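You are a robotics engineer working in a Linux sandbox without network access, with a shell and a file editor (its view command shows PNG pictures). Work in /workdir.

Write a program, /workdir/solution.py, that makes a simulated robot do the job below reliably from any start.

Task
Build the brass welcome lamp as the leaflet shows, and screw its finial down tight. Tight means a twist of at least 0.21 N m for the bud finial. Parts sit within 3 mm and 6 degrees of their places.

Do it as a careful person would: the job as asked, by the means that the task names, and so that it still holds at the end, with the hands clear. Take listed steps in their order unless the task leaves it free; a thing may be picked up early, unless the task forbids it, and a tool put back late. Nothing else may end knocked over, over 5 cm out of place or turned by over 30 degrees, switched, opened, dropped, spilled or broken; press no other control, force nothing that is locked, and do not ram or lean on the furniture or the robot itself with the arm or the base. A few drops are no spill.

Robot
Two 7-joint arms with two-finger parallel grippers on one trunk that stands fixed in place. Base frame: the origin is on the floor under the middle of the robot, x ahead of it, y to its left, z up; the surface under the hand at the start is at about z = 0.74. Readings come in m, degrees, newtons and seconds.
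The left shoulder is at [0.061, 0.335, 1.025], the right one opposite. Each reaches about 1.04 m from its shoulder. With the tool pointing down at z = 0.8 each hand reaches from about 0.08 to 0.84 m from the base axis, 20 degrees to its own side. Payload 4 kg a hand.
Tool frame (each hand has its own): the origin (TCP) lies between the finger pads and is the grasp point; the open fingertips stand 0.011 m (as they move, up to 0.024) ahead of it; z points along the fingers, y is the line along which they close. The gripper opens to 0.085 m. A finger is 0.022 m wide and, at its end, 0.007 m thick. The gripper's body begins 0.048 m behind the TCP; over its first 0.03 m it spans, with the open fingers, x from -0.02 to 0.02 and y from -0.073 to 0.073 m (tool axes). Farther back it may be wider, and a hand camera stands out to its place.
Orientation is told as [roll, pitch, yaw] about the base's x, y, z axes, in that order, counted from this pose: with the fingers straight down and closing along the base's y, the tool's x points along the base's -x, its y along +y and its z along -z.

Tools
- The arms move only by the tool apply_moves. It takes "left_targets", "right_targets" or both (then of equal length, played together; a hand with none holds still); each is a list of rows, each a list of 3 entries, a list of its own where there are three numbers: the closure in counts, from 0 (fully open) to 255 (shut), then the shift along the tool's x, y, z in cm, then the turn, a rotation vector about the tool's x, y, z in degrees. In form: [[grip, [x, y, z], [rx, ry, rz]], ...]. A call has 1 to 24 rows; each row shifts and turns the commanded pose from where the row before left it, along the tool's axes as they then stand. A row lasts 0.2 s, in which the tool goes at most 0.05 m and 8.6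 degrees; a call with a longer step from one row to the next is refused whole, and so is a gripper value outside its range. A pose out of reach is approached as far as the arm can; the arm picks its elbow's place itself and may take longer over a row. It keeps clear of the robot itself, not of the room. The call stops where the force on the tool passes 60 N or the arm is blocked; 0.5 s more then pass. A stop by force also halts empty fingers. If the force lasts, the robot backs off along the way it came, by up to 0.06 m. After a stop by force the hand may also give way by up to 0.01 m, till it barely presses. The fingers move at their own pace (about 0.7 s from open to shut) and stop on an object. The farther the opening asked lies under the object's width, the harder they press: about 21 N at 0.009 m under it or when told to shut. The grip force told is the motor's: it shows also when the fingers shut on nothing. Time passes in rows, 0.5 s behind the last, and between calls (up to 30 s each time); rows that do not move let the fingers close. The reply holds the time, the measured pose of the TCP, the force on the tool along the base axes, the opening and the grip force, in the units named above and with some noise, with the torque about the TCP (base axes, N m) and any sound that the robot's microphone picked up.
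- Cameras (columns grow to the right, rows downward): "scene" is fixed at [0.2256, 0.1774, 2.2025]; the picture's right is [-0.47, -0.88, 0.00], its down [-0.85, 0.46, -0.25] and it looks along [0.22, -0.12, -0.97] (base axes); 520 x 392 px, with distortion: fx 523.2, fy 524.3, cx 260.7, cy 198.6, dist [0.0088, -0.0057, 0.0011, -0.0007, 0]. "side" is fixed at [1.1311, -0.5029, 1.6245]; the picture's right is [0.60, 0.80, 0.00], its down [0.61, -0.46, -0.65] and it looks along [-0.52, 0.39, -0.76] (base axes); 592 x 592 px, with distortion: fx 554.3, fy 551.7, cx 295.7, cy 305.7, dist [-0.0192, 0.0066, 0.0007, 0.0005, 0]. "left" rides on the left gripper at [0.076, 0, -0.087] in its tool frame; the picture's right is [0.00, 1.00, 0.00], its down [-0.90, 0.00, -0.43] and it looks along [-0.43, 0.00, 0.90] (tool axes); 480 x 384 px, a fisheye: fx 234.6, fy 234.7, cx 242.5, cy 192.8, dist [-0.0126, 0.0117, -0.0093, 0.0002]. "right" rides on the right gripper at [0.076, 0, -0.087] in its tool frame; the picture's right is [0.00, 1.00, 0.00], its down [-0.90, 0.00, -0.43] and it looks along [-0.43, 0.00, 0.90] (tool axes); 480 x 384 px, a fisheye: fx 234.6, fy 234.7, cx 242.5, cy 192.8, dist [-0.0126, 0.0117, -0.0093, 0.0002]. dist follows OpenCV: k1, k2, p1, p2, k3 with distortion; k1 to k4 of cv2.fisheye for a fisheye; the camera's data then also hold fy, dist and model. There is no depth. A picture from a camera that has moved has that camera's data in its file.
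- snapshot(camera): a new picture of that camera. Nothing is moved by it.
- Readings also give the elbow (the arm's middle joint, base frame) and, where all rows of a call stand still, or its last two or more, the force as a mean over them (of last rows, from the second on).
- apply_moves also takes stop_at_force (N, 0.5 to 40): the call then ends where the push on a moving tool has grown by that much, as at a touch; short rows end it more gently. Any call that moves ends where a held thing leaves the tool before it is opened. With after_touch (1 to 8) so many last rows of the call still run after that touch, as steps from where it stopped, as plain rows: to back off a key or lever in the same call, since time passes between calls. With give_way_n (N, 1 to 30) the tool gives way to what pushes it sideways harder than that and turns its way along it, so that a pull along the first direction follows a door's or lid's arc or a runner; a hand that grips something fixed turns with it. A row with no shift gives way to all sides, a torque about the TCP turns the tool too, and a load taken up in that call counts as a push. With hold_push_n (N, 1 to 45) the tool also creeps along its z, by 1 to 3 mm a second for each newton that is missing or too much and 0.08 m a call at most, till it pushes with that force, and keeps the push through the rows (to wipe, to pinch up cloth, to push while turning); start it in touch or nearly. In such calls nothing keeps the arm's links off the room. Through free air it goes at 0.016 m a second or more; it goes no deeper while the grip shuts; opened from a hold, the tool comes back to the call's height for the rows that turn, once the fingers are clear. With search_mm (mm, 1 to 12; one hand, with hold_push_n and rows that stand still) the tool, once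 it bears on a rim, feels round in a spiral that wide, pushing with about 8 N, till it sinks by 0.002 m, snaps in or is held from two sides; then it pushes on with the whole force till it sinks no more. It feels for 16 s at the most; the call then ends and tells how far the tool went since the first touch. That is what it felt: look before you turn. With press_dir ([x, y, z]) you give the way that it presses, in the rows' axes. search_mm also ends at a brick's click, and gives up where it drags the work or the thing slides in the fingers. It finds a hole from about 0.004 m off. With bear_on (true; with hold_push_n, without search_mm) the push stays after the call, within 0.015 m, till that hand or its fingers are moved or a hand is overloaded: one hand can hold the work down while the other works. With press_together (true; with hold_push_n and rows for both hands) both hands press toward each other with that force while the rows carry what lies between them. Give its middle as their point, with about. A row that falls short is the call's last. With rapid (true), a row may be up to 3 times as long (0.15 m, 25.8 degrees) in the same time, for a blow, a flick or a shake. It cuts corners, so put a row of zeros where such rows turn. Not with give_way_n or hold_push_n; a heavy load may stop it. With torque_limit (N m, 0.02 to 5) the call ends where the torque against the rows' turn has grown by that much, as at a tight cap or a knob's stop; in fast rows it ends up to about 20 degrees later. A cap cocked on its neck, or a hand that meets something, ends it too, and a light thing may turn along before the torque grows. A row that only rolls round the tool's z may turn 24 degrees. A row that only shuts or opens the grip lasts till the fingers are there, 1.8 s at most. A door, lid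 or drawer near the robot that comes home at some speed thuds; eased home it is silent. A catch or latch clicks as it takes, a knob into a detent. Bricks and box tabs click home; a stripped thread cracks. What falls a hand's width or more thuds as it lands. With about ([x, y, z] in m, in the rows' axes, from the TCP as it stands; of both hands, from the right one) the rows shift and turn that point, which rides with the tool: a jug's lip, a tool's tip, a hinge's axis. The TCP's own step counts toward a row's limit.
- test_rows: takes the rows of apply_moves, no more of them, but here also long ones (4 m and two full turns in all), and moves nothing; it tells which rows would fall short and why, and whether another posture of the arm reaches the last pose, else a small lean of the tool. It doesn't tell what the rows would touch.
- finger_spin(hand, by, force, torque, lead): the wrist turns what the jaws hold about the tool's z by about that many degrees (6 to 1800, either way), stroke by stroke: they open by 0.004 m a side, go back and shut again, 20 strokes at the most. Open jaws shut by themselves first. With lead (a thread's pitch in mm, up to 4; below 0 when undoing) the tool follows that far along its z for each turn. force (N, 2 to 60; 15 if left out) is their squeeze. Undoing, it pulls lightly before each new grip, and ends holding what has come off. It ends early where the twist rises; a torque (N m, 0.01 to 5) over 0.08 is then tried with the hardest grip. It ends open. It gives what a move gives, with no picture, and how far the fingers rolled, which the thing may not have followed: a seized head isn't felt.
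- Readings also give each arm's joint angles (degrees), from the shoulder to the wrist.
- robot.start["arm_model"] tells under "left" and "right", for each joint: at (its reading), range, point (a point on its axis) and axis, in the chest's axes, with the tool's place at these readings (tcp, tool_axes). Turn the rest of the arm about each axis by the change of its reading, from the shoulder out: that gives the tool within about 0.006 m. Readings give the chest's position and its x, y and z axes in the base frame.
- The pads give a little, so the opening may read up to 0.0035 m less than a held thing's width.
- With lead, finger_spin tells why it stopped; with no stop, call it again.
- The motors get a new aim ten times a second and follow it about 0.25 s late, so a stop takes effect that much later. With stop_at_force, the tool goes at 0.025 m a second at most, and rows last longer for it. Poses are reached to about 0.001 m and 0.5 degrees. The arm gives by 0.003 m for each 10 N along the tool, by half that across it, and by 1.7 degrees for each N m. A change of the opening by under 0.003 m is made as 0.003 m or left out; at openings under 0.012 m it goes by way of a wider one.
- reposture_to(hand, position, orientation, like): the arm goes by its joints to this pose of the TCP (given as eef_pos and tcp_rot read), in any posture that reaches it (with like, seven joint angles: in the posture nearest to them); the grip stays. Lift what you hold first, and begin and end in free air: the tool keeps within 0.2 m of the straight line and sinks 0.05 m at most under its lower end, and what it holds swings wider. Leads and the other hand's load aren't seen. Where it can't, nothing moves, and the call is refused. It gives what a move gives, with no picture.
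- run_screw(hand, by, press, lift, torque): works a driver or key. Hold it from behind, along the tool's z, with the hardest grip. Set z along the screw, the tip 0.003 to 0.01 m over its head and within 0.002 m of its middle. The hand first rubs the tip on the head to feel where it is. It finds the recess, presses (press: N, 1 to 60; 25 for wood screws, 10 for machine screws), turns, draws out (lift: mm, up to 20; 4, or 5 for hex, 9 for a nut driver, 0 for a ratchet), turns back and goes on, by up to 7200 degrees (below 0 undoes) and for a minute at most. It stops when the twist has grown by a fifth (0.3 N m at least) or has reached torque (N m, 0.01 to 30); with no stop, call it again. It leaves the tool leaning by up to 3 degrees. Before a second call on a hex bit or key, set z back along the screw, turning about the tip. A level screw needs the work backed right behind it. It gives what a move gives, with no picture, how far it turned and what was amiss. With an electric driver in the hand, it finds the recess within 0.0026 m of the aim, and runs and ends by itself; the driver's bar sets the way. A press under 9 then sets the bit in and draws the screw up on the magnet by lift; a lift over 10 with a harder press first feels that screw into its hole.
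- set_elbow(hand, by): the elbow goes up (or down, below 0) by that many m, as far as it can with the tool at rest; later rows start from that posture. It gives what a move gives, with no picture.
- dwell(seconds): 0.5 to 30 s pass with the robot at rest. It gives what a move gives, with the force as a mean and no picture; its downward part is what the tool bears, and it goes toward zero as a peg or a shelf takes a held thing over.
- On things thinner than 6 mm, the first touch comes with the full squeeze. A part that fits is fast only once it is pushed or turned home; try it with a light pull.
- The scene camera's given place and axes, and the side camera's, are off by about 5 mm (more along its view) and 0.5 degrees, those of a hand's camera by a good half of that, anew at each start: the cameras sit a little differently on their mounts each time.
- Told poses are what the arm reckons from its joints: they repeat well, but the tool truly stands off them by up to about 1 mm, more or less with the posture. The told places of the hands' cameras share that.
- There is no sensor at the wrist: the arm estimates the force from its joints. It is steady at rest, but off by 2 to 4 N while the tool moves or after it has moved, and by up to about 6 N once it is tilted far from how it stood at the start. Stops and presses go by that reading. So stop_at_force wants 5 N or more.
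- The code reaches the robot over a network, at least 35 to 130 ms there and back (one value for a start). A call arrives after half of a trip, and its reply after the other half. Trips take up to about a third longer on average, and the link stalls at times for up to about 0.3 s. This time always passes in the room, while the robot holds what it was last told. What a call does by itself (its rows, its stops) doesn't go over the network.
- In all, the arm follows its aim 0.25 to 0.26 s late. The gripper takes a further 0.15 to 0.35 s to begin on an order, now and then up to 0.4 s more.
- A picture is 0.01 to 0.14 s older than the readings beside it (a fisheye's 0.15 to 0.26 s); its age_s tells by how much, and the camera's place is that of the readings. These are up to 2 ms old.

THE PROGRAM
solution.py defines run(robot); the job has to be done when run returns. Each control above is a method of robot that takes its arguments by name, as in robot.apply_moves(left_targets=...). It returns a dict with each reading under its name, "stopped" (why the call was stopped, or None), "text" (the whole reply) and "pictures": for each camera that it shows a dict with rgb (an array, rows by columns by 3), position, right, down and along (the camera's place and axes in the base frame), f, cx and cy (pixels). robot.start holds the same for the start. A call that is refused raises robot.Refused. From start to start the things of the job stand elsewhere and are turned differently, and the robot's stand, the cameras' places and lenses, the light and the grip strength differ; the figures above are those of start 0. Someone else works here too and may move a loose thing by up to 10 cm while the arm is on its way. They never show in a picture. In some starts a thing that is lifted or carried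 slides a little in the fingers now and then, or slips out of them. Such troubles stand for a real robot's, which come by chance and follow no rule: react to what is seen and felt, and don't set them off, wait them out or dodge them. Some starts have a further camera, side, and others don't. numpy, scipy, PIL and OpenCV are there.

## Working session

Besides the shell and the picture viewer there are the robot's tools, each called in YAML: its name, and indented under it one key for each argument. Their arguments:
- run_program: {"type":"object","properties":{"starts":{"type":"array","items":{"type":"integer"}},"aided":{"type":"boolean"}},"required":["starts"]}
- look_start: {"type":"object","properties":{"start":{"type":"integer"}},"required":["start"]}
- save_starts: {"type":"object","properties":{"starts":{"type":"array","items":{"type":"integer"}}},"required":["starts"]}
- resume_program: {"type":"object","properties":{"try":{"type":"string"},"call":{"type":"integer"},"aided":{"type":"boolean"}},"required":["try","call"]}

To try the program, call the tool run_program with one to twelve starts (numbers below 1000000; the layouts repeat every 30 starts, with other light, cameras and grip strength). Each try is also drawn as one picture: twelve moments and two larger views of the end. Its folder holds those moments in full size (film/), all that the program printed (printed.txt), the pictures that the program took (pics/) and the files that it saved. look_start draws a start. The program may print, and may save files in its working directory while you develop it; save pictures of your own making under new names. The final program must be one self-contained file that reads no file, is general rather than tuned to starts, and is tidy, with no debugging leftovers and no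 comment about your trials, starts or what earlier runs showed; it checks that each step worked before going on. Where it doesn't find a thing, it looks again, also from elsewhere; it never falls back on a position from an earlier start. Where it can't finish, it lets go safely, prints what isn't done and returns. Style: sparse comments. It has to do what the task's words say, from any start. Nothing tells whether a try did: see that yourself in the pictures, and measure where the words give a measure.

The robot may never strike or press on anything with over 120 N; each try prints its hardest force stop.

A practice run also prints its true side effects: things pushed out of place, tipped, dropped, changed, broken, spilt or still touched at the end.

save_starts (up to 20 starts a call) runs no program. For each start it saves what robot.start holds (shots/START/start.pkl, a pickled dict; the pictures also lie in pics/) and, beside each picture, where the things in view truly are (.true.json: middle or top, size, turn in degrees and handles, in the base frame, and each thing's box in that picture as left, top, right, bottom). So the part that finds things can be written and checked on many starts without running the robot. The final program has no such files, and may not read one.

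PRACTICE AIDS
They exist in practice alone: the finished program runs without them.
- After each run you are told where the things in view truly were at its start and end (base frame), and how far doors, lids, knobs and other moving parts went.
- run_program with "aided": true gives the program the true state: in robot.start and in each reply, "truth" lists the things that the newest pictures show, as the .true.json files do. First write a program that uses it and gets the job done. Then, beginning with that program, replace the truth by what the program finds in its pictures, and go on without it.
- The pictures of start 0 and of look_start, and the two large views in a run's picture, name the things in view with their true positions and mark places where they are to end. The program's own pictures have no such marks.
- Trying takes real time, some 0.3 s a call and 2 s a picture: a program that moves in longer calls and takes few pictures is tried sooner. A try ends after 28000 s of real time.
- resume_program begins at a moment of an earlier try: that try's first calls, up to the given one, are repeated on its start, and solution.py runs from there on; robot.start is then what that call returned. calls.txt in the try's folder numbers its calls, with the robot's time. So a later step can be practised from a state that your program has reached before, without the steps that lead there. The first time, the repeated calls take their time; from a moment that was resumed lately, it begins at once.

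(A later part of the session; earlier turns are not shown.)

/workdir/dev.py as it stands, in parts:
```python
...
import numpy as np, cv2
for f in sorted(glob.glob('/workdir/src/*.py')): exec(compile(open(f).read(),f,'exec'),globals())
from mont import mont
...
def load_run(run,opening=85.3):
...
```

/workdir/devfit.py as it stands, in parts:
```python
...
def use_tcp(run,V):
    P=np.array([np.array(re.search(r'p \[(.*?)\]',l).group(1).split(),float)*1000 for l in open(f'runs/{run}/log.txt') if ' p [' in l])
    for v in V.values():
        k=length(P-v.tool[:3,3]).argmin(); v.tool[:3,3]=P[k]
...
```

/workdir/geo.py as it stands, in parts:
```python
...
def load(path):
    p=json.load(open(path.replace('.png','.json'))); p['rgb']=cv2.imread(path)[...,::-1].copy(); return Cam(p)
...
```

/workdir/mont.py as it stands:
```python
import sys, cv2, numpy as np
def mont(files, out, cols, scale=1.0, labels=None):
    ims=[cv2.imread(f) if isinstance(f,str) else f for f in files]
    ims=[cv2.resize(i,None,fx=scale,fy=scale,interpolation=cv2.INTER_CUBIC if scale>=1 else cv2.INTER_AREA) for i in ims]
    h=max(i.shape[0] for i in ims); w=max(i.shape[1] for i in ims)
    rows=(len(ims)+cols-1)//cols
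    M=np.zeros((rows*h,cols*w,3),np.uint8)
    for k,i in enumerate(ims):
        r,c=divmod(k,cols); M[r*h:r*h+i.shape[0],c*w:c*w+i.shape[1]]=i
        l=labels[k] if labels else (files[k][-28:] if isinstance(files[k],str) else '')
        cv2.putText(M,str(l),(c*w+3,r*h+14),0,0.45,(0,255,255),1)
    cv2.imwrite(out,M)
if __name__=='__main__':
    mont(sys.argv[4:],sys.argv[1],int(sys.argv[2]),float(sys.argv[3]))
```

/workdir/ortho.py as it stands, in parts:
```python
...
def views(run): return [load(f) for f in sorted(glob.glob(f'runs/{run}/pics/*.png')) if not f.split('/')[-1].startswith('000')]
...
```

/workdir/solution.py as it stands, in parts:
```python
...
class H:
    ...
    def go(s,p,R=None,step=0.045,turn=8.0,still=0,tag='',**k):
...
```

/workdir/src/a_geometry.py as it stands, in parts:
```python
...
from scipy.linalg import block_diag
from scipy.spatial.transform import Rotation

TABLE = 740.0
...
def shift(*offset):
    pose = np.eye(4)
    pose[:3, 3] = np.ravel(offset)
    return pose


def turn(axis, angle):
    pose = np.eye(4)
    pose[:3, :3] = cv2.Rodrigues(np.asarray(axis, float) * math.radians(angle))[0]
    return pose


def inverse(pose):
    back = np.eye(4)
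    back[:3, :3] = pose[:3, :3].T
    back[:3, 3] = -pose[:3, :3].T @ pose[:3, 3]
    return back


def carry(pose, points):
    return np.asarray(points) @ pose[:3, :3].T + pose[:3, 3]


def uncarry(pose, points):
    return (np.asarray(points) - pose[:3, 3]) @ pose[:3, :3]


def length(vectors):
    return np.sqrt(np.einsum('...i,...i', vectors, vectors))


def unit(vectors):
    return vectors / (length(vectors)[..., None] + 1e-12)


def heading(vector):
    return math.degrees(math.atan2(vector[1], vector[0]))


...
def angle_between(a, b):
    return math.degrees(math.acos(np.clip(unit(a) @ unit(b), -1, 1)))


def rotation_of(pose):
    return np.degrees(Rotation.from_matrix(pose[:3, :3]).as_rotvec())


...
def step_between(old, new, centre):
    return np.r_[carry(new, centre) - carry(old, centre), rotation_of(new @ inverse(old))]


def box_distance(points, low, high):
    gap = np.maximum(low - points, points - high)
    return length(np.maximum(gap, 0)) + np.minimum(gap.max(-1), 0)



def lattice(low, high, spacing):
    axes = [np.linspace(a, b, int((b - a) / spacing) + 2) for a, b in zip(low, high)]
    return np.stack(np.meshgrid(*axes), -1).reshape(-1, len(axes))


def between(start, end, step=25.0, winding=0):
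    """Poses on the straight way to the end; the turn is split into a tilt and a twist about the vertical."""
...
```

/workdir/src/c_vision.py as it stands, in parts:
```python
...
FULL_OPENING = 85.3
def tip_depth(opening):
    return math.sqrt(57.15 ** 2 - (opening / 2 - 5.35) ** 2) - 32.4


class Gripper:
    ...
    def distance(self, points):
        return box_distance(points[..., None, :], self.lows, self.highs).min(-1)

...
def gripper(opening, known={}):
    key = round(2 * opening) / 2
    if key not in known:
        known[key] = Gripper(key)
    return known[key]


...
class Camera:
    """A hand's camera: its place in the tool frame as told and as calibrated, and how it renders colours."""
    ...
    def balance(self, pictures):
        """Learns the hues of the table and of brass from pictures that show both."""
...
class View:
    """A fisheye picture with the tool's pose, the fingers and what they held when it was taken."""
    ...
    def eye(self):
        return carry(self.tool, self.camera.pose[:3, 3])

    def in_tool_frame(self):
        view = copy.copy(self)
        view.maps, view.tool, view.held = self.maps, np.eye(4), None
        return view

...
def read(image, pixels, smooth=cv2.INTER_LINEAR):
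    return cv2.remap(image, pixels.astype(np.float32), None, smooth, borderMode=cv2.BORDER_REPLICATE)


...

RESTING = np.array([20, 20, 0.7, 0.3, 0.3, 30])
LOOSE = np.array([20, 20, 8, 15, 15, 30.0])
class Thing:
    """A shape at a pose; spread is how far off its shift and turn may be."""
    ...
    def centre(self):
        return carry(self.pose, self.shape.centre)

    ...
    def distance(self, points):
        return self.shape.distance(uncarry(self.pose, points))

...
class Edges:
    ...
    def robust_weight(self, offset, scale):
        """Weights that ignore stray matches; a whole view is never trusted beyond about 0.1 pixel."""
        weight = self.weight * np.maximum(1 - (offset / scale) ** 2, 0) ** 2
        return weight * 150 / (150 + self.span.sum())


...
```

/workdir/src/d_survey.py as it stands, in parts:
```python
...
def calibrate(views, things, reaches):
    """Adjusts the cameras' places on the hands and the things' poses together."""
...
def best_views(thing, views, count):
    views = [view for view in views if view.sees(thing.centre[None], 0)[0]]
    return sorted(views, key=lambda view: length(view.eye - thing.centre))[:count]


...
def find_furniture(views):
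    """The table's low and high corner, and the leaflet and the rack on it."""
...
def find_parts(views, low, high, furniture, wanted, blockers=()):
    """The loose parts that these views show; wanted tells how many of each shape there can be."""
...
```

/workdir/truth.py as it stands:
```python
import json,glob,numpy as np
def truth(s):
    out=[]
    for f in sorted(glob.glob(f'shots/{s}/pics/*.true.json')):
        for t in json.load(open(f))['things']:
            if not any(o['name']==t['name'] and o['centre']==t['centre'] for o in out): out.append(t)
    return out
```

```bash
cd /workdir; python3 - <<'E'
s=open('src/c_vision.py').read()
s=s.replace("never trusted beyond about 0.1 pixel","never trusted beyond about 0.3 pixels").replace("return weight * 150 / (150 + self.span.sum())","return weight * 25 / (25 + self.span.sum())")
s=s.replace("RESTING = np.array([20, 20, 0.7, 0.3, 0.3, 30])","RESTING = np.array([20, 20, 0.4, 0.2, 0.2, 30])")
open('src/c_vision.py','w').write(s)
E
cat > src/e_hand.py <<'E'

# ---------------------------------------------------------------- moving a hand

DOWN = np.diag([-1.0, 1, -1, 1])
UPPER_ARM, FOREARM, WRIST = 420.8, 314.3, 309.5


class Setback(Exception):
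    """A step went wrong in a way that a fresh look may mend."""


def tilt_of(tool):
    return angle_between(tool[:3, 2], -Z)


def above(pose, height):
    return shift(height * Z) @ pose


class Hand:
    def __init__(self, robot, name):
        self.robot, self.name, self.readings = robot, name, robot.start
        self.side = 1 if name == 'left' else -1
        self.shoulder = np.array(robot.start['chest position']) * 1000 + [60, 330 * self.side, 0]
        self.home = shift(380, 480 * self.side, 1110) @ turn(Z, 180) @ DOWN
        self.camera = Camera(robot.start['pictures'][name], self.pose)
        self.asked, self.held = self.opening, None

    def reading(self, name):
        return self.readings[f'{self.name}_{name}']

    @property
    def pose(self):
        roll, pitch, yaw = self.reading('tcp_rot')
        return shift(np.array(self.reading('eef_pos')) * 1000) @ turn(Z, yaw) @ turn(Y, pitch) @ turn(X, roll) @ DOWN

    @property
    def opening(self):
        return min(self.reading('width') * 1000, FULL_OPENING)

    def posture(self, tool):
        """The joint angles for that pose with the elbow up, or None where the arm should not go."""
        way = tool[:3, 3] - WRIST * tool[:3, 2] - self.shoulder
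        span = math.sqrt(way @ way)
        if not 275 < span < 720:
            return None
        azimuth = heading(way)
        lean = math.degrees(math.acos(way[2] / span)
                            - math.acos((UPPER_ARM ** 2 + span ** 2 - FOREARM ** 2) / (2 * UPPER_ARM * span)))
        bend = math.degrees(math.acos((span ** 2 - UPPER_ARM ** 2 - FOREARM ** 2) / (2 * UPPER_ARM * FOREARM)))
        wrist = (turn(Y, -lean - bend) @ turn(Z, -azimuth) @ tool)[:3, :3]
        twist, flex = heading(wrist[:2, 2]), math.degrees(math.acos(min(wrist[2, 2], 1)))
        roll = heading((wrist[2, 0], -wrist[2, 1]))
        if abs(azimuth) < 95 and abs(twist) < 120 and 12 < flex < 110 and abs(roll) < 158:
            return np.array([azimuth, lean, 0, bend, twist, flex, roll])
        return None

    def strain(self, tool):
        """About 0 in the middle of the joints' ranges, 1 and more near their ends."""
        angles = self.posture(tool)
        if angles is None:
            return math.inf
        return (((angles - [0, 0, 0, 80, 0, 62, 0]) / [90, 120, 1, 56, 115, 48, 145]) ** 4).sum()

    def forearm(self, tool):
        """Points along the forearm, in the tool frame."""
        twist, flex, roll = self.posture(tool)[4:]
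        way = (turn(Z, 180 - roll) @ turn(Y, -flex))[:3, 2]
        return -WRIST * Z - np.outer((50, 120, 190), way)

    def call(self, control, **arguments):
        self.readings = getattr(self.robot, control)(**arguments)
        note_call(self, control, arguments)  #DEV
        stopped = self.readings['stopped']
        if stopped and 'left the tool' in stopped:
            raise Setback(f'the {self.name} hand lost what it held')
        return stopped

    def row(self, start, end):
        step = inverse(start) @ end
        count = round(255 * (1 - np.clip(self.asked / FULL_OPENING, 0, 1)))
        return [count, (step[:3, 3] / 10).tolist(), rotation_of(step).tolist()]

    def send(self, poses, **options):
        poses = [self.pose, *poses]
        rows = [self.row(start, end) for start, end in zip(poses, poses[1:])]
        for first in range(0, len(rows), 24):
            stopped = self.call('apply_moves', **{f'{self.name}_targets': rows[first:first + 24]}, **options)
            if stopped:
                return stopped
        return None

    def follow(self, poses):
        stopped = self.send(poses)
        if stopped or length(self.pose[:3, 3] - poses[-1][:3, 3]) > 10:
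            raise Setback(f'the {self.name} hand did not get through: {stopped}')

    def move(self, goal, step=25.0):
        self.follow(between(self.pose, goal, step))

    def settle(self, goal, tolerance=0.35):
        for _ in range(4):
            error = step_between(self.pose, goal, np.zeros(3))
            if length(error[:3]) < tolerance and length(error[3:]) < 0.4:
                break
            self.move(goal, 10.0)

    def feel(self, goal, force, step):
        """Moves till the goal or a touch, and tells whether there was a touch."""
        return bool(self.send(between(self.pose, goal, step), stop_at_force=force))

    def set_opening(self, opening):
        self.asked = opening
        self.send([self.pose])

    def look(self):
        self.send([self.pose])
        self.call('snapshot', camera=self.name)
        rgb = np.asarray(self.readings['pictures'][self.name]['rgb'])
        view = View(rgb, self.camera, self.pose, gripper(self.opening + 1.5 * bool(self.held)), self.held)
        note_view(view)  #DEV
        return view

    def straighten(self):
        """Brings the arm home in the posture that the plans assume."""
        angles = self.posture(self.home) * [-self.side, 1, 1, 1, self.side, 1, self.side]
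        self.call('reposture_to', hand=self.name, position=(self.home[:3, 3] / 1000).tolist(),
                  orientation=[0, 0, 180], like=angles.tolist())

    def as_thing(self):
        return Thing(gripper(self.opening), self.pose)


# ---------------------------------------------------------------- keeping clear

FAR = 14.0


def table_clearance(tool, opening):
    shape = gripper(opening)
    return (carry(tool, shape.corners)[..., 2].min(1) - shape.room).min() - TABLE


class Obstacles:
    def __init__(self, things):
        self.skins = [carry(thing.pose, thing.shape.skin) for thing in things]
        self.centres = np.array([thing.centre for thing in things]).reshape(-1, 3)
        self.radii = np.array([thing.shape.radius for thing in things])

    def clearance(self, hand, tool, opening, held=None):
        """How far the hand, its forearm and what it holds stay from the things, up to FAR."""
        shape, forearm = gripper(opening), hand.forearm(tool)
        lows, highs = np.r_[shape.lows, forearm - 50], np.r_[shape.highs, forearm + 50]
        room, least = np.r_[shape.room, 5, 5, 5], FAR
        centres = uncarry(tool, self.centres)
        near = box_distance(centres[:, None], lows, highs) - self.radii[:, None] - room < FAR
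        for index in np.flatnonzero(near.any(1)):
            boxes, points = near[index], uncarry(tool, self.skins[index])
            points = points[((points > lows[boxes].min(0) - 20) & (points < highs[boxes].max(0) + 20)).all(1)]
            if len(points):
                least = min(least, (box_distance(points[:, None], lows[boxes], highs[boxes]) - room[boxes]).min())
        if held:
            for index in np.flatnonzero(length(centres - held.centre) - self.radii < held.shape.radius + FAR):
                least = min(least, held.distance(uncarry(tool, self.skins[index])).min())
        return least

    def allow(self, hand, poses, margin):
        """Whether the hand can go through these poses without unwinding its wrist or coming too near."""
        postures = [hand.posture(pose) for pose in poses]
        if any(angles is None for angles in postures) or np.abs(np.diff(postures, axis=0)).max(initial=0) > 60:
            return False
        return all(self.clearance(hand, pose, hand.opening, hand.held) >= margin for pose in poses)


def lifted(hand, tool, level):
    """The pose raised to that level, and drawn toward the shoulder if it is then out of reach."""
    tool = above(tool, max(level - tool[2, 3], 0))
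    inward = unit((hand.shoulder - tool[:3, 3]) * [1, 1, 0])
    return next((pose for pose in (shift(inward * far) @ tool for far in range(0, 200, 20))
                 if hand.strain(pose) < 2.2), tool)


def route(hand, goal, obstacles):
    """Poses that lead the hand to the goal: as low and as direct as the things allow."""
    start = hand.pose
    if hand.posture(start) is None or hand.posture(goal) is None:
        return None

    def leg(first, last, margin):
        for winding in (0, 1) if margin > 8 else (0,):
            poses = between(first, last, 25.0 if hand.held else 35.0, winding)
            if obstacles.allow(hand, [first, *poses], margin):
                return poses
        return None

    near_start, near_goal = (min(obstacles.clearance(hand, pose, hand.opening, hand.held) - 1.5, 10)
                             for pose in (start, goal))
    lowest = max(min(start[2, 3], goal[2, 3]), TABLE + 110)
    detours = [None] + [hand.home @ turn(Z, roll) for roll in (0, -90, 90)]
    for detour in detours:
        for level in sorted({lowest, *(level for level in (930, 990, 1050, 1110) if level > lowest)}):
            stops = [lifted(hand, start, level), lifted(hand, goal, level)]
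            if detour is not None:
                stops.insert(1, shift(hand.shoulder[0] + 400, hand.shoulder[1], max(level, 1000)) @ shift(-detour[:3, 3])
                             @ detour)
            stops, poses = [start, *stops, goal], []
            for first, last, margin in zip(stops, stops[1:], [near_start, *[10] * (len(stops) - 3), near_goal]):
                part = leg(first, last, margin)
                if part is None:
                    break
                poses += part
            else:
                return poses
    return None
E
cat > src/f_plan.py <<'E'

# ---------------------------------------------------------------- grips and plans

Grip = collections.namedtuple('Grip', 'pose width opening cost')
Plan = collections.namedtuple('Plan', 'hand part grip way')
SPINS = [turn(Z, angle) for angle in range(0, 360, 15)]
PITCHES = (0, 20, -20, -32, -40, 45, -45)
HOVER = 60.0
STEEPEST = 53.0


def pinches(width, point, depth, pitches=PITCHES, corner=False, spare=14.0, frame=np.eye(4), cost=0.0):
    """Grips that put the point that far behind the fingertips, or with corner near the pads' lowest corner."""
    grips = []
    for pitch in pitches:
        on_pad = -9 * corner * np.clip(pitch / 25, -1, 1), 0, tip_depth(width) - depth
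        pose = frame @ shift(point) @ turn(Y, pitch) @ DOWN @ inverse(shift(on_pad))
        grips.append(Grip(pose, width, min(width + spare, FULL_OPENING), cost + (pitch / 55) ** 2))
    return grips


def all_round(*families):
    return [grip._replace(pose=spin @ grip.pose) for grips in families for grip in grips for spin in SPINS]


def either_way(*families):
    return [grip._replace(pose=grip.pose @ turn(Z, roll)) for grips in families for grip in grips for roll in (0, 180)]


UNDERNEATH = turn(X, 180)
GRIPS = {
    FOOT: all_round(pinches(8, 62 * Z, 12, (-40, -48), spare=28)),
    BELL: all_round(pinches(29.4, 33 * Z, 7), pinches(45, -5 * Z, 5, (0, 45, -45), frame=UNDERNEATH)),
    LARGE_DISH: all_round(pinches(26, 9 * Z, 2.5, corner=True)),
    BALL: all_round(pinches(38, 20 * Z, 8)),
    HUB: all_round(pinches(78, 6 * Z, 2.5, corner=True)),
    CAP: all_round(pinches(63, 4.5 * Z, 2.5, corner=True, spare=10)),
    SPOOL: all_round(pinches(28, 43.6 * Z, 7)),
    SMALL_DISH: all_round(pinches(26, 11 * Z, 2.5, corner=True, spare=10)),
    FINIAL: all_round(pinches(32, 17.5 * Z, 7, (0, 40, -40, 45, -45))),
    CUP: all_round(pinches(38, 21 * Z, 6), pinches(21.6, -1.5 * Z, 4, (0, 45, -45), frame=UNDERNEATH)),
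    ARM: either_way(pinches(ARM_WIDTH, (16, 0, 20), 3, (0, 16, 30), spare=16),
                    pinches(ARM_WIDTH, (25, 0, 27), 7, (-16, 0, 16, 30, 44), spare=16, cost=0.4)),
}


class Passage:
    """Rates the straight way on which a hand comes to a pose to grip or to let go."""

    def __init__(self, things, own, distance, margin):
        self.things, self.own = Obstacles(things), Obstacles(own)
        self.distance, self.margin, self.known = distance, margin, {}

    def remembered(self, rate, hand, tool, way, *more):
        key = rate.__name__, hand.name, (tool.round(2) + 0.0).tobytes(), way[2] == 1, *more
        if key not in self.known:
            self.known[key] = rate(hand, tool, way, *more)
        return self.known[key]

    def strain(self, hand, tool, way):
        if tilt_of(tool) > STEEPEST:
            return math.inf
        return max(hand.strain(tool), hand.strain(shift(way * self.distance) @ tool))

    def tightness(self, hand, tool, way, width, opening):
        poses = [shift(way * far) @ tool for far in np.linspace(0, self.distance, int(self.distance / 18) + 2)]
        if table_clearance(tool, width) < 0.4 or any(hand.posture(pose) is None for pose in poses):
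            return math.inf
        least = self.things.clearance(hand, tool, width)
        for pose in poses:
            if least < self.margin or self.own.clearance(hand, pose, opening) < 0.4:
                return math.inf
            least = min(least, self.things.clearance(hand, pose, opening))
        return math.inf if least < self.margin else 2 * (1 - least / FAR) ** 3


def cheapest(options):
    """Each option is a choice and the passages that it takes; they are looked at closely only while they can win."""
    rated = [(cost + sum(passage.remembered(passage.strain, *where[:3]) for passage, *where in passages),
              choice, passages) for cost, choice, passages in options]
    least, best = math.inf, None
    for cost, choice, passages in sorted(rated, key=lambda entry: entry[0]):
        if cost >= least:
            break
        for passage, *where in passages:
            if cost < least:
                cost += passage.remembered(passage.tightness, *where)
        if cost < least:
            least, best = cost, choice
    return least, best


def ways_to_take(hands, part, passage):
    for hand in hands:
        for grip in GRIPS[part.shape]:
            tool = part.pose @ grip.pose
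            for cost, way in ((0.0, Z), (1.5, -tool[:3, 2])):
                if passage.remembered(passage.strain, hand, tool, way) < math.inf:
                    yield grip.cost + cost, Plan(hand, part, grip, way), [(passage, hand, tool, way, *grip[1:3])]


def ways_to_carry(hands, part, taking, goals, leaving):
    for cost, plan, passages in ways_to_take(hands, part, taking):
        for goal in goals:
            tool = goal @ plan.grip.pose
            if leaving.remembered(leaving.strain, plan.hand, tool, Z) < math.inf:
                yield cost, plan, passages + [(leaving, plan.hand, tool, Z, *plan.grip[1:3])]
E
cat > src/z_devlog.py <<'E'
#DEVFILE
import pickle, time
LOG = open('log.txt', 'w')
VIEWS, FITS = [], []
np.set_printoptions(precision=1, suppress=True, linewidth=200)
def note(*a):
    print(*a, file=LOG); LOG.flush()
CALLS = [0]
def note_call(hand, control, arguments):
    CALLS[0] += 1
    r = hand.readings; rows = arguments.get(hand.name + '_targets', [])
    opts = {k: v for k, v in arguments.items() if k not in ('hand', 'camera', hand.name + '_targets', 'position', 'orientation', 'like')}
    q = np.array(hand.reading('joint angles')) * [-hand.side, 1, hand.side, 1, hand.side, 1, hand.side]; mine = hand.posture(hand.pose)
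    extra = ' | '.join(l for l in r['text'].split('\n') if l.strip() and not l.startswith(('left', 'right', 'chest', 'time', 'truth')) and 'centre' not in l)[:400] if control not in ('snapshot',) else ''
    note(' .%d' % CALLS[0], hand.name[0], control[:4], len(rows), opts or '', 't%.0f' % r['time'], hand.pose[:3, 3], 'F', np.array(hand.reading('ft_force')), 'w%.1f' % hand.opening, 'q', q.round().astype(int), None if mine is None else mine.round().astype(int), r['stopped'] or '', extra)
def note_view(view):
    view.number = CALLS[0]; VIEWS.append(view)
def note_fit(tag, thing, views, others, score, before, keep=None):
    d = step_between(before, thing.pose, np.zeros(3))
    note('fit', len(FITS), tag, getattr(thing.shape, 'name', ''), 'score %.2f' % score, 'at', thing.pose[:3, 3], 'moved', d, 'doubt', getattr(thing, 'doubt', np.zeros(6))[:3].round(2).tolist())
    FITS.append(dict(tag=tag, shape=thing.shape.name, pose=thing.pose, before=before, spread=thing.spread, score=score, local=bool(np.allclose(views[0].tool, np.eye(4))), views=[v.number for v in views], others=[(o.shape.name, o.pose) for o in others if hasattr(o.shape, 'name')]))
def note_save(job):
    V = {v.number: dict(rgb=v.rgb, hand=[h.name for h in job.hands if h.camera is v.camera][0], tool=v.tool, opening=2 * v.fingers.lows[0, 1], held=v.held and (v.held.shape.name, v.held.pose)) for v in VIEWS}
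    for v in V.values(): v['rgb'] = cv2.imencode('.png', v['rgb'])[1]
    pickle.dump(dict(views=V, fits=FITS, cameras={h.name: vars(h.camera) for h in job.hands}), open('dump.pkl', 'wb'))
E
cat > build.py <<'E'
import glob,sys,re
final='final' in sys.argv
out=''
for f in sorted(glob.glob('/workdir/src/*.py')):
    s=open(f).read()
    if final:
        if s.startswith('#DEVFILE'): continue
        s=''.join(l for l in s.splitlines(True) if '#DEV' not in l)
    out+=s+('' if s.endswith('\n\n') else '\n')
for extra in sys.argv[1:]:
    if extra.endswith('.py'): out+=open(extra).read()
out=re.sub(r'\n{4,}','\n\n\n',out).rstrip()+'\n'
open('/workdir/solution.py','w').write(out); compile(out,'solution.py','exec'); print(len(out.splitlines()),'lines')
E
python3 -c "
import pickle; s=pickle.load(open('shots/3/start.pkl','rb')); print([k for k in s]); print({k:(v if k!='rgb' else v.shape) for k,v in s['pictures']['left'].items()})"; python3 -c "
import pickle,numpy as np
print(set(str(np.round(pickle.load(open(f'shots/{i}/start.pkl','rb'))['chest position'],3)) for i in range(30)))
from truth import truth
P=np.array([t['centre'] for i in range(30) for t in truth(i)]); print(P.min(0),P.max(0))"
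```

```text
['stopped', 'text', 'time', 'left_eef_pos', 'left_tcp_rot', 'left_ft_force', 'left_moment', 'left_width', 'left_gripper_force', 'left_joint angles', 'left_elbow', 'right_eef_pos', 'right_tcp_rot', 'right_ft_force', 'right_moment', 'right_width', 'right_gripper_force', 'right_joint angles', 'right_elbow', 'chest position', 'chest axes', 'pictures', 'arm_model']
{'position': array([0.4319, 0.1901, 1.0895]), 'right': array([-9.0e-04,  1.0e+00, -1.3e-03]), 'down': array([0.9018, 0.0013, 0.4322]), 'along': array([ 4.322e-01, -8.000e-04, -9.018e-01]), 'f': 234.6, 'cx': 242.5, 'cy': 192.8, 'fy': 234.7, 'dist': array([-0.0126,  0.0117, -0.0093,  0.0002]), 'model': 'fisheye', 'age_s': 0.246, 'rgb': (384, 480, 3)}
{'[-0.     0.     1.025]', '[0.    0.    1.025]', '[-0.    -0.     1.025]', '[ 0.    -0.     1.025]'}
[ 0.323 -0.592  0.748] [0.946 0.593 0.858]
```

```bash
cd /workdir; cat > src/g_job.py <<'E'

# ---------------------------------------------------------------- the lamp

Seat = collections.namedtuple('Seat', 'base poses entry keep')
STEPS = [BELL, LARGE_DISH, BALL, HUB, *[ARM] * 6, CAP, SPOOL, SMALL_DISH, FINIAL, *[CUP] * 6]
STACK = [shape for shape in STEPS if shape not in (ARM, CUP)]
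LEVEL = dict(zip(STACK, FOOT_DECK + np.cumsum([0] + [shape.high[2] for shape in STACK])))
IN_SLOT = shift(SLOT_AT, 0, HUB_DECK - TENON_DEPTH)
ON_PAD = shift(PEG_AT, 0, PAD_TOP)
SLOT_ORDER = (0, 180, 60, 240, 120, 300)
REACH = 625.0
SURVEY_LEVEL = 1045.0
TRIES = 8

UPRIGHT = np.array([20, 20, 0.3, 0.01, 0.01, 30])
SEATED = np.array([2, 2, 1, 1.5, 1.5, 5])
GRIPPED = np.array([0.6, 1.2, 0.6, 1.0, 1.5, 1.5])
SLIPPED = np.array([6, 1.5, 6, 3, 15, 3])


def lamp_before(foot, shape):
    """The lamp that stands in the way when that shape's turn comes, with arms wherever they might be."""
    steps = STEPS[:len(STEPS) - STEPS[::-1].index(shape) - 1]
    things = [foot] + [Thing(step, above(foot.pose, LEVEL[step])) for step in STACK if step in steps]
    for spin in SPINS[::2]:
        arm = above(foot.pose, LEVEL[HUB]) @ spin @ IN_SLOT
        things += [Thing(step, pose) for step, pose in ((ARM, arm), (CUP, arm @ ON_PAD)) if step in steps]
    return things


def gap_to_lane(points, start, end):
    way = end - start
    share = np.clip((points - start) @ way / (way @ way + 1e-9), 0, 1)
    return length(points - start - share[..., None] * way)


def outline_of(thing):
    return carry(thing.pose, thing.shape.skin)[:, :2]


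def has_moved(thing, pose, distance, angle):
    step = step_between(pose, thing.pose, thing.shape.centre)
    return length(step[:3]) > distance or length(step[3:]) > angle


class Job:
    def __init__(self, robot):
        self.robot = robot
        self.hands = [Hand(robot, 'left'), Hand(robot, 'right')]
        self.furniture, self.loose, self.lamp = [], [], []
        self.table = self.site = None
        self.surveys = 0

    def things(self, *but):
        return [thing for thing in self.furniture + self.loose + self.lamp if thing not in but]

    def on_lamp(self, shape):
        return [thing for thing in self.lamp if thing.shape is shape]

    def other(self, hand):
        return self.hands[hand is self.hands[0]]

    # ------------------------------------------------------------ getting about

    def surroundings(self, hand):
        return Obstacles(self.things() + [self.other(hand).as_thing()])

    def travel(self, hand, goal):
        poses = route(hand, goal, self.surroundings(hand))
        if poses is None:
            raise Setback(f'no free way for the {hand.name} hand')
        hand.follow(poses)

    def park(self, hand):
        if length(hand.pose[:3, 3] - hand.home[:3, 3]) > 15:
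            self.travel(hand, hand.home)
            hand.straighten()

    def wake(self):
        for hand in self.hands:
            hand.send(between(hand.pose, above(hand.pose, max(1090 - hand.pose[2, 3], 0))))
        for hand in sorted(self.hands, key=lambda hand: -hand.pose[1, 3] * hand.side):
            hand.send(between(hand.pose, shift(hand.home[:3, 3] - hand.pose[:3, 3]) @ hand.pose))
            hand.straighten()

    def look_around(self, hand, offsets):
        """Pictures from places near the hand's own, as far as they are free; offsets are sideways and up."""
        start, obstacles, views = hand.pose, self.surroundings(hand), []
        margin = min(obstacles.clearance(hand, start, hand.opening, hand.held) - 1, 6) if hand.posture(start) is not None else 6
        for aside, up in offsets:
            for share in (1.0, 0.5):
                poses = between(hand.pose, shift(unit(start[:3, 1] * [1, 1, 0]) * aside * share + up * Z) @ start, 12.0)
                if obstacles.allow(hand, poses, margin):
                    hand.follow(poses)
                    break
            views.append(hand.look())
        return views

    # ------------------------------------------------------------ knowing where things are

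    def survey(self):
        views, self.surveys = [], self.surveys + 1
        stagger = (0, 35, -35)[(self.surveys - 1) % 3]
        for hand in self.hands:
            self.park(self.other(hand))
            hand.set_opening(FULL_OPENING)
            lanes = np.array([530, 380, 230, 80]) + stagger
            for x, yaw, ys in ((480, 90, lanes), (600, 270, lanes[::-1])):
                for y in ys:
                    self.travel(hand, shift(x, y * hand.side, SURVEY_LEVEL) @ turn(Z, yaw * hand.side) @ DOWN)
                    views.append(hand.look())
        first = self.table is None
        if first:
            for hand in self.hands:
                hand.camera.balance([view.rgb for view in views if view.camera is hand.camera])
            calibrate(views, [], (14, 10, 6, 3, 2, 1.5))
        *self.table, self.furniture = find_furniture(views)
        if len(self.lamp) == 1:
            self.lamp = []
        if self.lamp:
            self.find_lamp(views)
        wanted = {shape: count - len(self.on_lamp(shape)) for shape, count in KIT.items()}
        parts = find_parts(views, *self.table, self.furniture, {s: n for s, n in wanted.items() if n}, self.lamp)
        if first:
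            calibrate(views, [part for part in parts if part.score > 0.6], (2.5, 1.5, 1.5))
        self.lamp += [Thing(FOOT, shift(*part.pose[:2, 3], TABLE), UPRIGHT) for part in parts if part.shape is FOOT]
        self.loose = [part for part in parts if part.shape is not FOOT]
        note('survey', [(p.shape.name, *p.centre.round().astype(int).tolist(), round(p.score, 2).item(), round(tilt_of(p.pose @ DOWN))) for p in parts], [step_between(h.camera.told, h.camera.pose, np.zeros(3)) for h in self.hands], self.table, [(f.shape.name, f.pose[:2, 3], round(heading(f.pose[:3, 0]))) for f in self.furniture])  #DEV
        if len(parts) < sum(wanted.values()) and (self.surveys % 3 or not self.lamp):
            raise Setback('not all parts were seen')
        return True

    def widest(self):
        return (self.on_lamp(LARGE_DISH) or self.lamp)[0]

    def shift_lamp(self, way):
        for thing in self.lamp:
            thing.pose = shift(way[0], way[1], 0) @ thing.pose

    def find_lamp(self, views):
        """Looks for the half built lamp all round the place where it stood."""
        widest = self.widest()
        near = best_views(widest, views, 5)
        ways = sorted(lattice((-110, -110, 0), (110, 110, 0), 12.0)[::2], key=length)
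        trials = []
        for way in [np.zeros(3), *ways]:
            trial = Thing(widest.shape, shift(way) @ widest.pose, UPRIGHT)
            trials.append((fit(trial, near, coarse=(6, 3), fine=()), trial))
            if trials[-1][0] > 0.5:
                break
        self.shift_lamp(max(trials, key=lambda entry: entry[0])[1].centre - widest.centre)

    def measure(self, thing, views, least, others=None, **options):
        """Fits the thing to the views; where they don't show it, it isn't where it was."""
        before = thing.pose
        others = self.things() if others is None else others
        others = [other for other in others if length(other.centre - thing.centre) < other.shape.radius + 150]
        score = fit(thing, views, others, **options)
        note_fit(sys._getframe(1).f_code.co_name, thing, views, others, score, before)  #DEV
        if score < least:
            thing.pose = before
            raise Setback(f'the {thing.shape.name} is not where it was expected')
        return score

    def check_hold(self, hand, views):
        """Finds how the part sits in the fingers, also if it has slid."""
        views, held = [view.in_tool_frame() for view in views], hand.held
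        slid = Thing(held.shape, held.pose, SLIPPED)
        self.measure(slid, views, 0.25, [], coarse=(9, 6, 4, 3))
        if has_moved(slid, held.pose, 2.5, 4):
            held.pose = slid.pose
        self.measure(held, views, 0.25, [])

    # ------------------------------------------------------------ taking and leaving

    def taking(self, part, lamp=None):
        things = self.things(part) if lamp is None else self.things(part, *self.lamp) + lamp
        return Passage(things, [part], HOVER, 2.5)

    def leaving(self, seat, *but):
        if seat.base is None:
            return Passage(self.things(*but), [], HOVER, 5.0)
        return Passage(self.things(*but, *self.lamp), self.lamp, seat.entry + 14, 5.0)

    def goals(self, seat):
        """The poses that a part may take in the seat, straight under those at which it enters."""
        base = np.eye(4) if seat.base is None else seat.base.pose
        return [above(base @ pose @ shift(seat.entry * Z), -seat.entry) for pose in seat.poses]

    def grasp(self, plan):
        """Shuts the hand on the part; False if the plan turned out not to suit the way the part lies."""
        hand, part, grip, way = plan
        self.park(self.other(hand))
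        self.travel(hand, shift(way * HOVER) @ part.pose @ grip.pose)
        hand.set_opening(grip.opening)
        views = self.look_around(hand, ((20, 0), (-20, 0)))
        self.measure(part, views, 0.3, coarse=(8, 5, 3, 3))
        tool = part.pose @ grip.pose
        if self.taking(part).tightness(hand, tool, way, grip.width, grip.opening) == math.inf:
            return False
        hand.settle(shift(way * HOVER) @ tool, 1.0)
        if hand.feel(shift(way * 7) @ tool, 8, 5.0) or hand.feel(shift(way * 1.5) @ tool, 6, 1.5):
            raise Setback(f'the fingers met something on the way to the {part.shape.name}')
        self.measure(part, views + [hand.look()], 0.3)
        hand.settle(part.pose @ grip.pose, 0.7)
        hand.set_opening(grip.width - 12)
        if not -5 < hand.opening - grip.width < 2.5:
            raise Setback(f'the fingers did not shut on the {part.shape.name}')
        return True

    def pick(self, plan):
        hand, part, grip, way = plan
        if not self.grasp(plan):
            return False
        self.loose.remove(part)
        hand.held = Thing(part.shape, inverse(hand.pose) @ part.pose, GRIPPED)
        hand.move(shift(way * HOVER) @ hand.pose, 8.0)
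        self.check_hold(hand, [hand.look()])
        return True

    def bring(self, hand, seat, grip):
        """Carries the held part over the seat, and tells which of the seat's poses it is to take."""
        leaving = self.leaving(seat)
        _, number = cheapest((abs(heading(hand.pose[:3, 1] @ tool[:3, 1::-1])) / 400, number,
                              [(leaving, hand, tool, Z, grip.width, grip.opening)])
                             for number, tool in enumerate(goal @ inverse(hand.held.pose) for goal in self.goals(seat)))
        if number is None:
            raise Setback(f'the {hand.held.shape.name} cannot be set down as it is held')
        self.travel(hand, above(self.goals(seat)[number] @ inverse(hand.held.pose), leaving.distance))
        return number

    def release(self, hand, grip):
        part = Thing(hand.held.shape, hand.pose @ hand.held.pose)
        hand.held = None
        hand.set_opening(grip.opening)
        return part

    def put_down(self, hand, seat, grip):
        number = self.bring(hand, seat, grip)
        self.check_hold(hand, [hand.look()])
        tool = self.goals(seat)[number] @ inverse(hand.held.pose)
        hand.move(above(tool, HOVER))
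        if hand.feel(above(tool, 5), 8, 5.0):
            raise Setback('the place is not free')
        hand.feel(above(tool, -1.5), 5, 1.0)
        part = self.release(hand, grip)
        part.pose = self.goals(seat)[number]
        self.loose.append(part)
        hand.move(above(hand.pose, HOVER), 12.0)
        self.measure(part, [hand.look()], 0.3, coarse=(6, 4, 3))

    def spots(self, part):
        """Roomy places on the table within easy reach, clear of the lamp and of the foot's way to its site."""
        low, high = self.table
        size = part.shape.radius
        places = lattice(low + size + 25, high - size - 25, 20.0)
        room = cKDTree(np.concatenate([outline_of(thing) for thing in self.things(part)])).query(places)[0] - size
        reach = np.min([length(places - hand.shoulder[:2]) for hand in self.hands], 0)
        cost = 3 * (1 - np.minimum(room, 70) / 70) + ((reach - 480) / 150) ** 4 + length(places - part.centre[:2]) / 500
        free = (room > 12) & (length(places - self.site) > 165 + size)
        free &= gap_to_lane(places, self.lamp[0].pose[:2, 3], self.site) > 85 + size
        chosen = []
        for place in places[free][np.argsort(cost[free])]:
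            if all(length(place - other) > 45 for other in chosen):
                chosen.append(place)
        return [shift(*place, TABLE) for place in chosen[:16]]

    def can_take(self, part, but):
        taking = Passage(self.things(but, *self.lamp) + lamp_before(Thing(FOOT, shift(*self.site, TABLE)), part.shape),
                         [part], HOVER, 6.0)
        return cheapest(ways_to_take(self.hands, part, taking))[0] < 4

    def set_aside(self, part):
        """Stands the part upright where it is easy to take, or at least turns it toward upright."""
        taking = self.taking(part)
        for rest in part.shape.rests:
            for spot in self.spots(part):
                seat = Seat(None, [spot @ spin @ rest for spin in SPINS], 0, None)
                _, plan = cheapest(ways_to_carry(self.hands, part, taking, seat.poses, self.leaving(seat, part)))
                if plan and self.can_take(Thing(part.shape, spot @ rest), part):
                    note('SET ASIDE', part.shape.name, part.centre, 'to', spot[:2, 3], plan.hand.name, plan.grip[1:])  #DEV
                    if self.pick(plan):
                        self.put_down(plan.hand, seat, plan.grip)
                    return
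        raise Setback(f'the {part.shape.name} lies where neither hand can take it')

    # ------------------------------------------------------------ making room

    def choose_site(self):
        """The place within both hands' reach to which the foot is most easily slid."""
        here = self.lamp[0].pose[:2, 3]
        fixed = [outline_of(thing) for thing in self.furniture]
        loose = [(outline_of(part), part.shape) for part in self.loose]
        least, best = math.inf, here
        for site in [here, *lattice((self.table[0][0] + 85, -180), (620, 180), 15.0)]:
            reach = [length(site - hand.shoulder[:2]) for hand in self.hands]
            if max(reach) > REACH + 12 * (site is here) or min(reach) < 440:
                continue
            gaps = [min(gap_to_lane(points, here, site).min() - 78, length(points - site).min() - 95) for points in fixed]
            cost = length(site - here) / 150 + (site is not here) + max(-min(gaps, default=0), 0) * (0.05 if site is here else 1)
            for points, shape in loose:
                if site is not here and gap_to_lane(points, here, site).min() < 76:
                    cost += 1
                elif length(points - site).min() < (125 if shape in STEPS[4:] else 90):
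                    cost += 0.6
            if cost < least:
                least, best = cost, site
        return best

    def site_foot(self):
        foot = self.lamp[0]
        here, self.site = foot.pose[:2, 3], self.choose_site()
        note('SITE', here, self.site)  #DEV
        if length(self.site - here) < 1:
            return True
        for part in self.loose:
            if gap_to_lane(outline_of(part), here, self.site).min() < 76:
                self.set_aside(part)
                return False
        way = shift(*(self.site - here), 0)
        around = Obstacles(self.things(foot))
        there = Passage(self.things(foot), [Thing(FOOT, way @ foot.pose)], HOVER, 5.0)
        options = [(cost, plan, passages + [(there, plan.hand, way @ foot.pose @ plan.grip.pose, plan.way, *plan.grip[1:3])])
                   for cost, plan, passages in ways_to_take(self.hands, foot, self.taking(foot))
                   for tool in [foot.pose @ plan.grip.pose]
                   if plan.way is not Z and around.allow(plan.hand, between(tool, way @ tool), 4)]
        _, plan = cheapest(options)
        if plan is None:
            raise Setback('the foot cannot be slid')
        if self.grasp(plan):
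            hand, start = plan.hand, plan.hand.pose
            hand.feel(shift(*(self.site - foot.pose[:2, 3]), 0) @ start, 35, 5.0)
            self.shift_lamp(hand.pose[:3, 3] - start[:3, 3])
            hand.set_opening(plan.grip.opening)
            hand.move(shift(plan.way * HOVER) @ hand.pose, 12.0)
            self.measure(foot, self.look_around(hand, ((20, 0), (-20, 0))), 0.3, coarse=(10, 6, 4, 3))
        return False

    def make_room(self):
        """Moves away the parts that the growing lamp would shut in."""
        for part in list(self.loose):
            if not self.can_take(part, part):
                self.set_aside(part)
                return False
        return True

    # ------------------------------------------------------------ assembling

    def next_seat(self, shape):
        foot, count = self.lamp[0], len(self.on_lamp(shape))
        if shape is ARM:
            return Seat(self.on_lamp(HUB)[0], [turn(Z, SLOT_ORDER[count]) @ IN_SLOT], TENON_DEPTH, None)
        if shape is CUP:
            return Seat(self.on_lamp(ARM)[count], [ON_PAD @ spin for spin in SPINS], ARM.high[2] - PAD_TOP, None)
        spins = SPINS
        if shape is SMALL_DISH:
            slots = heading(self.on_lamp(HUB)[0].pose[:3, 0])
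            spins = [turn(Z, slots + angle) for angle in range(30, 390, 60)]
        return Seat(foot, [shift(LEVEL[shape] * Z) @ spin for spin in spins], ROD_TOP - LEVEL[shape],
                    lambda points: points[:, 2] > max(LEVEL[shape] + 2, 160))

    def aim(self, hand, seat):
        """Measures the seat and the held part in the same pictures."""
        views = self.look_around(hand, ((45, 0), (-45, 0), (0, 0)))
        widest = self.widest()
        trial = Thing(widest.shape, widest.pose, UPRIGHT)
        self.measure(trial, views, 0.15, self.things(widest), coarse=(8, 5, 3), fine=())
        if has_moved(trial, widest.pose, 2.0, 90):
            self.shift_lamp(trial.centre - widest.centre)
        self.measure(seat.base, views, 0.25, keep=seat.keep, fine=(4, 2.5, 1.5, 1.5))
        self.check_hold(hand, views)

    def insert(self, hand, tool, entry):
        """Lowers the held part into its seat, trying places close by while it lands on the rim."""
        ahead = unit(hand.pose[:3, 0] * [1, 1, 0])
        aside = np.cross(Z, ahead)
        for a, b in PECKS:
            line = shift(a * ahead + b * aside) @ tool
            for height in (7, 4.5, 2.5):
                hand.move(above(line, entry + height), 3.0)
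            hand.feel(above(hand.pose, -min(entry + 3, 10)), 5, 0.7)
            note('peck', a, b, 'off line', hand.pose[:3, 3] - above(line, entry)[:3, 3])  #DEV
            if hand.pose[2, 3] - tool[2, 3] < entry - 4:
                break
            hand.move(above(hand.pose, 10), 3.0)
        else:
            raise Setback(f'the {hand.held.shape.name} does not go in')
        for _ in range(4):
            if hand.pose[2, 3] - tool[2, 3] > 6:
                hand.feel(above(line, 4), 9, 5.0)
        hand.feel(above(line, -2.5), 5, 0.7)
        note('seated', hand.pose[:3, 3] - tool[:3, 3])  #DEV
        if hand.pose[2, 3] - tool[2, 3] > 3:
            raise Setback(f'the {hand.held.shape.name} is stuck')

    def add(self, shape):
        seat, plans = self.next_seat(shape), []
        parts = [part for part in self.loose if part.shape is shape]
        if not parts:
            raise Setback(f'no {shape.name} is in sight')
        for part in parts:
            plans.append(cheapest(ways_to_carry(self.hands, part, self.taking(part), self.goals(seat),
                                                self.leaving(seat, part))))
        cost, plan = min(plans, key=lambda entry: entry[0])
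        if plan is None:
            self.set_aside(parts[0])
            return False
        hand = plan.hand
        note('ADD', shape.name, plan.part.centre, hand.name, plan.grip[1:], 'cost %.2f' % cost, 'way', plan.way)  #DEV
        if not self.pick(plan):
            return False
        number = self.bring(hand, seat, plan.grip)
        self.aim(hand, seat)
        goal = self.goals(seat)[number]
        tool = goal @ inverse(hand.held.pose)
        if shape is FINIAL:
            return self.screw_on(hand, tool, seat, plan.grip)
        self.insert(hand, tool, seat.entry)
        part = self.release(hand, plan.grip)
        part.pose, part.spread = goal, SEATED
        self.lamp.append(part)
        hand.move(above(hand.pose, 40), 8.0)
        views = [hand.look()]
        hand.move(above(tool, max(seat.entry + 14, 60)), 12.0)
        views.append(hand.look())
        if shape is HUB:
            self.find_slots(part, views)
        self.measure(part, views, 0.2, fine=(4, 2.5, 1.5, 1.5))
        return True

    def find_slots(self, hub, views):
        trials = [Thing(HUB, hub.pose @ turn(Z, angle), SEATED) for angle in range(0, 60, 4)]
        hub.pose = max(trials, key=lambda trial: fit(trial, views, self.things(hub), fine=(2.5, 1.5))).pose

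    def screw_on(self, hand, tool, seat, grip):
        raise SystemExit

    # ------------------------------------------------------------ the whole job

    def recover(self):
        raise SystemExit

    def persist(self, step, *arguments):
        for _ in range(TRIES * 3):
            try:
                if step(*arguments):
                    return
            except Setback as trouble:
                note('SETBACK', trouble)  #DEV
                if step != self.survey:
                    self.recover()
        raise Setback('too many tries')

    def build(self):
        self.wake()
        self.persist(self.survey)
        self.persist(self.site_foot)
        self.persist(self.make_room)
        for shape in STEPS:
            self.persist(self.add, shape)
        for hand in self.hands:
            self.park(hand)


PECKS = [(0, 0), (1, 0), (-1, 0), (0, 1), (0, -1), (2, 0), (-2, 0), (1.2, 1.2), (-1.2, -1.2), (1.2, -1.2), (-1.2, 1.2)]


def run(robot):
    job = Job(robot)
    try:
        job.build()
    except (Setback, SystemExit) as trouble:
        print('Not done:', trouble, len(job.lamp))
    finally:  #DEV
        note_save(job)  #DEV
E
sed -i 's/^from scipy.spatial.transform/from scipy.spatial import cKDTree\nfrom scipy.spatial.transform/' src/a_geometry.py
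sed -i 's/^import pickle, time/import pickle, time, sys/' src/z_devlog.py
sed -i "s#for f in sorted(glob.glob('/workdir/src/\*.py')): exec#for f in sorted(glob.glob('/workdir/src/[a-y]*.py')): exec#" dev.py
cat > fake.py <<'E'
"""planner check without the robot"""
from devfit import *
note=lambda *a:print(*a)
import dev; dev.note=note
class FakeRobot:
    def __init__(s,n): s.start=pickle.load(open(f'shots/{n%30}/start.pkl','rb'))
def job_from(run):
    M,V=load_run(run); use_tcp(run,V); V=list(V.values())
    f=f'v/world_{run}.pkl'
    S={s.name:s for s in list(KIT)+[RACK,LEAFLET]}
    if not os.path.exists(f):
        calibrate(V,[],(14,10,6,3,2,1.5)); low,high,F=find_furniture(V); P=find_parts(V,low,high,F,KIT)
        pickle.dump((low,high,[(t.shape.name,t.pose,t.spread) for t in F+P]),open(f,'wb'))
    low,high,T=pickle.load(open(f,'rb')); T=[Thing(S[n],p,s) for n,p,s in T]
    j=Job(FakeRobot(int(run.split('start')[1]))); j.table=(low,high)
    j.furniture=[t for t in T if t.shape in (RACK,LEAFLET)]; j.lamp=[Thing(FOOT,shift(*t.pose[:2,3],TABLE)) for t in T if t.shape is FOOT]; j.loose=[t for t in T if t.shape in KIT and t.shape is not FOOT]
    return j
if __name__=='__main__':
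    h=Hand(FakeRobot(0),'left'); print(h.posture(h.pose),h.reading('joint angles'),h.posture(h.home))
    for r in sys.argv[1:]:
        j=job_from(r); t=time.time(); j.site=j.choose_site(); here=j.lamp[0].pose[:2,3]
        print(r,here,j.site,'%.1fs'%(time.time()-t),'lane',[p.shape.name for p in j.loose if gap_to_lane(outline_of(p),here,j.site).min()<76]); t=time.time()
        print('  shut in',[(p.shape.name,p.centre.round()) for p in j.loose if not j.can_take(p,p)],'%.1fs'%(time.time()-t))
E
python3 build.py; python3 fake.py 011_start{1,3,4,6,7}
```

```text
1641 lines
[-30.4   19.4    0.    79.44   0.    81.16 149.7 ] [11.6, 21.8, -28.1, 78.7, 10.2, 81.9, 140.7] [25.12  5.45  0.   88.98  0.   85.57 25.12]
011_start1 [601.68 -88.15] [561.71 -36.  ] 0.3s lane []
  shut in [] 1.0s
011_start3 [688.91  62.38] [576.29 -21.6 ] 0.3s lane ['ball sleeve']
  shut in [('ball sleeve', array([512., -36., 760.])), ('arm', array([656., -90., 751.])), ('arm', array([512.,  51., 751.]))] 4.4s
011_start4 [512.9  158.43] [491.  122.4] 0.4s lane []
  shut in [('finial', array([487., 478., 756.])), ('arm', array([441.,  26., 751.]))] 1.1s
011_start6 [582.37  62.22] [547.14  36.  ] 0.3s lane ['arm']
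  shut in [('arm', array([483.,  30., 751.])), ('arm', array([575., -46., 751.]))] 1.8s
011_start7 [567.28  -7.61] [567.28  -7.61] 0.3s lane []
  shut in [('arm', array([ 357., -418.,  752.])), ('arm', array([ 442., -185.,  761.]))] 1.4s
```

```bash
cd /workdir; cat > t6.py <<'E'
from fake import *
for r,xy in (('011_start4',(487,478)),('011_start7',(357,-418)),('011_start7',(442,-185))):
    j=job_from(r); p=min(j.loose,key=lambda p:length(p.centre[:2]-xy)); t=j.taking(p)
    print(p.shape.name,p.pose[:3,:3].round(2).tolist(),cheapest(ways_to_take(j.hands,p,t))[0])
    for g in GRIPS[p.shape]:
        T=p.pose@g.pose
        if tilt_of(T)<53:
            h=min(j.hands,key=lambda h:length(h.shoulder-p.centre)); s=t.strain(h,T,Z)
            if table_clearance(T,g.width)>-4: print('  ',round(tilt_of(T)),round(g.cost,2),round(s,2),h.posture(T),'table %.1f'%table_clearance(T,g.width),s<99 and (round(t.things.clearance(h,T,g.opening),1),round(t.own.clearance(h,T,g.opening),1)))
E
python3 t6.py | cut -c1-170 | head -48
```

```text
finial [[-0.0, 0.22, -0.98], [-0.0, -0.98, -0.22], [-1.0, -0.0, 0.0]] inf
   52 0.53 inf None table -2.6 False
   50 0.53 inf None table 3.0 False
   52 0.53 inf None table -2.6 False
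   50 0.53 inf None table 3.0 False
   52 0.53 inf None table -2.6 False
   52 0.53 inf None table -2.6 False
   47 0.67 inf None table -2.4 False
   45 0.67 inf None table 3.2 False
   47 0.67 inf None table -2.4 False
   45 0.67 inf None table 3.2 False
   47 0.67 inf None table -2.4 False
   47 0.67 inf None table -2.4 False
arm [[-0.83, -0.47, -0.3], [0.45, -0.88, 0.14], [-0.33, -0.02, 0.94]] inf
   19 0.0 inf None table 12.1 False
   19 0.0 inf None table 12.1 False
   35 0.08 inf None table 9.8 False
   35 0.08 inf None table 9.8 False
   49 0.3 inf None table 8.3 False
   49 0.3 inf None table 8.3 False
   3 0.48 1.95 [-17.33  29.58   0.   134.11   2.4   13.1    8.36] table 14.7 (np.float64(-3.6), np.float64(7.9))
   3 0.48 inf None table 14.7 False
   19 0.4 inf None table 12.0 False
   19 0.4 inf None table 12.0 False
   35 0.48 inf None table 10.2 False
   35 0.48 inf None table 10.2 False
   49 0.7 inf None table 9.3 False
   49 0.7 inf None table 9.3 False
arm [[-0.88, 0.47, 0.0], [-0.47, -0.88, -0.03], [-0.01, -0.03, 1.0]] inf
   2 0.0 0.25 [ 19.67  37.34   0.   110.27   3.37  32.02 -11.2 ] table 19.4 (np.float64(-0.3), np.float64(7.9))
   2 0.0 inf None table 19.4 False
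   17 0.08 inf None table 16.5 False
   17 0.08 inf None table 16.5 False
   31 0.3 inf None table 14.4 False
   31 0.3 inf None table 14.4 False
   15 0.48 0.03 [21.04 45.03  0.   93.92 -0.25 56.48 -7.05] table 19.8 (np.float64(0.1), np.float64(7.9))
   15 0.48 inf None table 19.8 False
   2 0.4 0.28 [ 19.48  36.29   0.   111.92   3.43  31.44 -11.46] table 22.3 (np.float64(2.7), np.float64(7.9))
   2 0.4 inf None table 22.3 False
   17 0.48 inf None table 19.6 False
   17 0.48 inf None table 19.6 False
   31 0.7 inf None table 17.8 False
   31 0.7 inf None table 17.8 False
   45 1.04 inf None table 16.7 False
   45 1.04 inf None table 16.7 False
```

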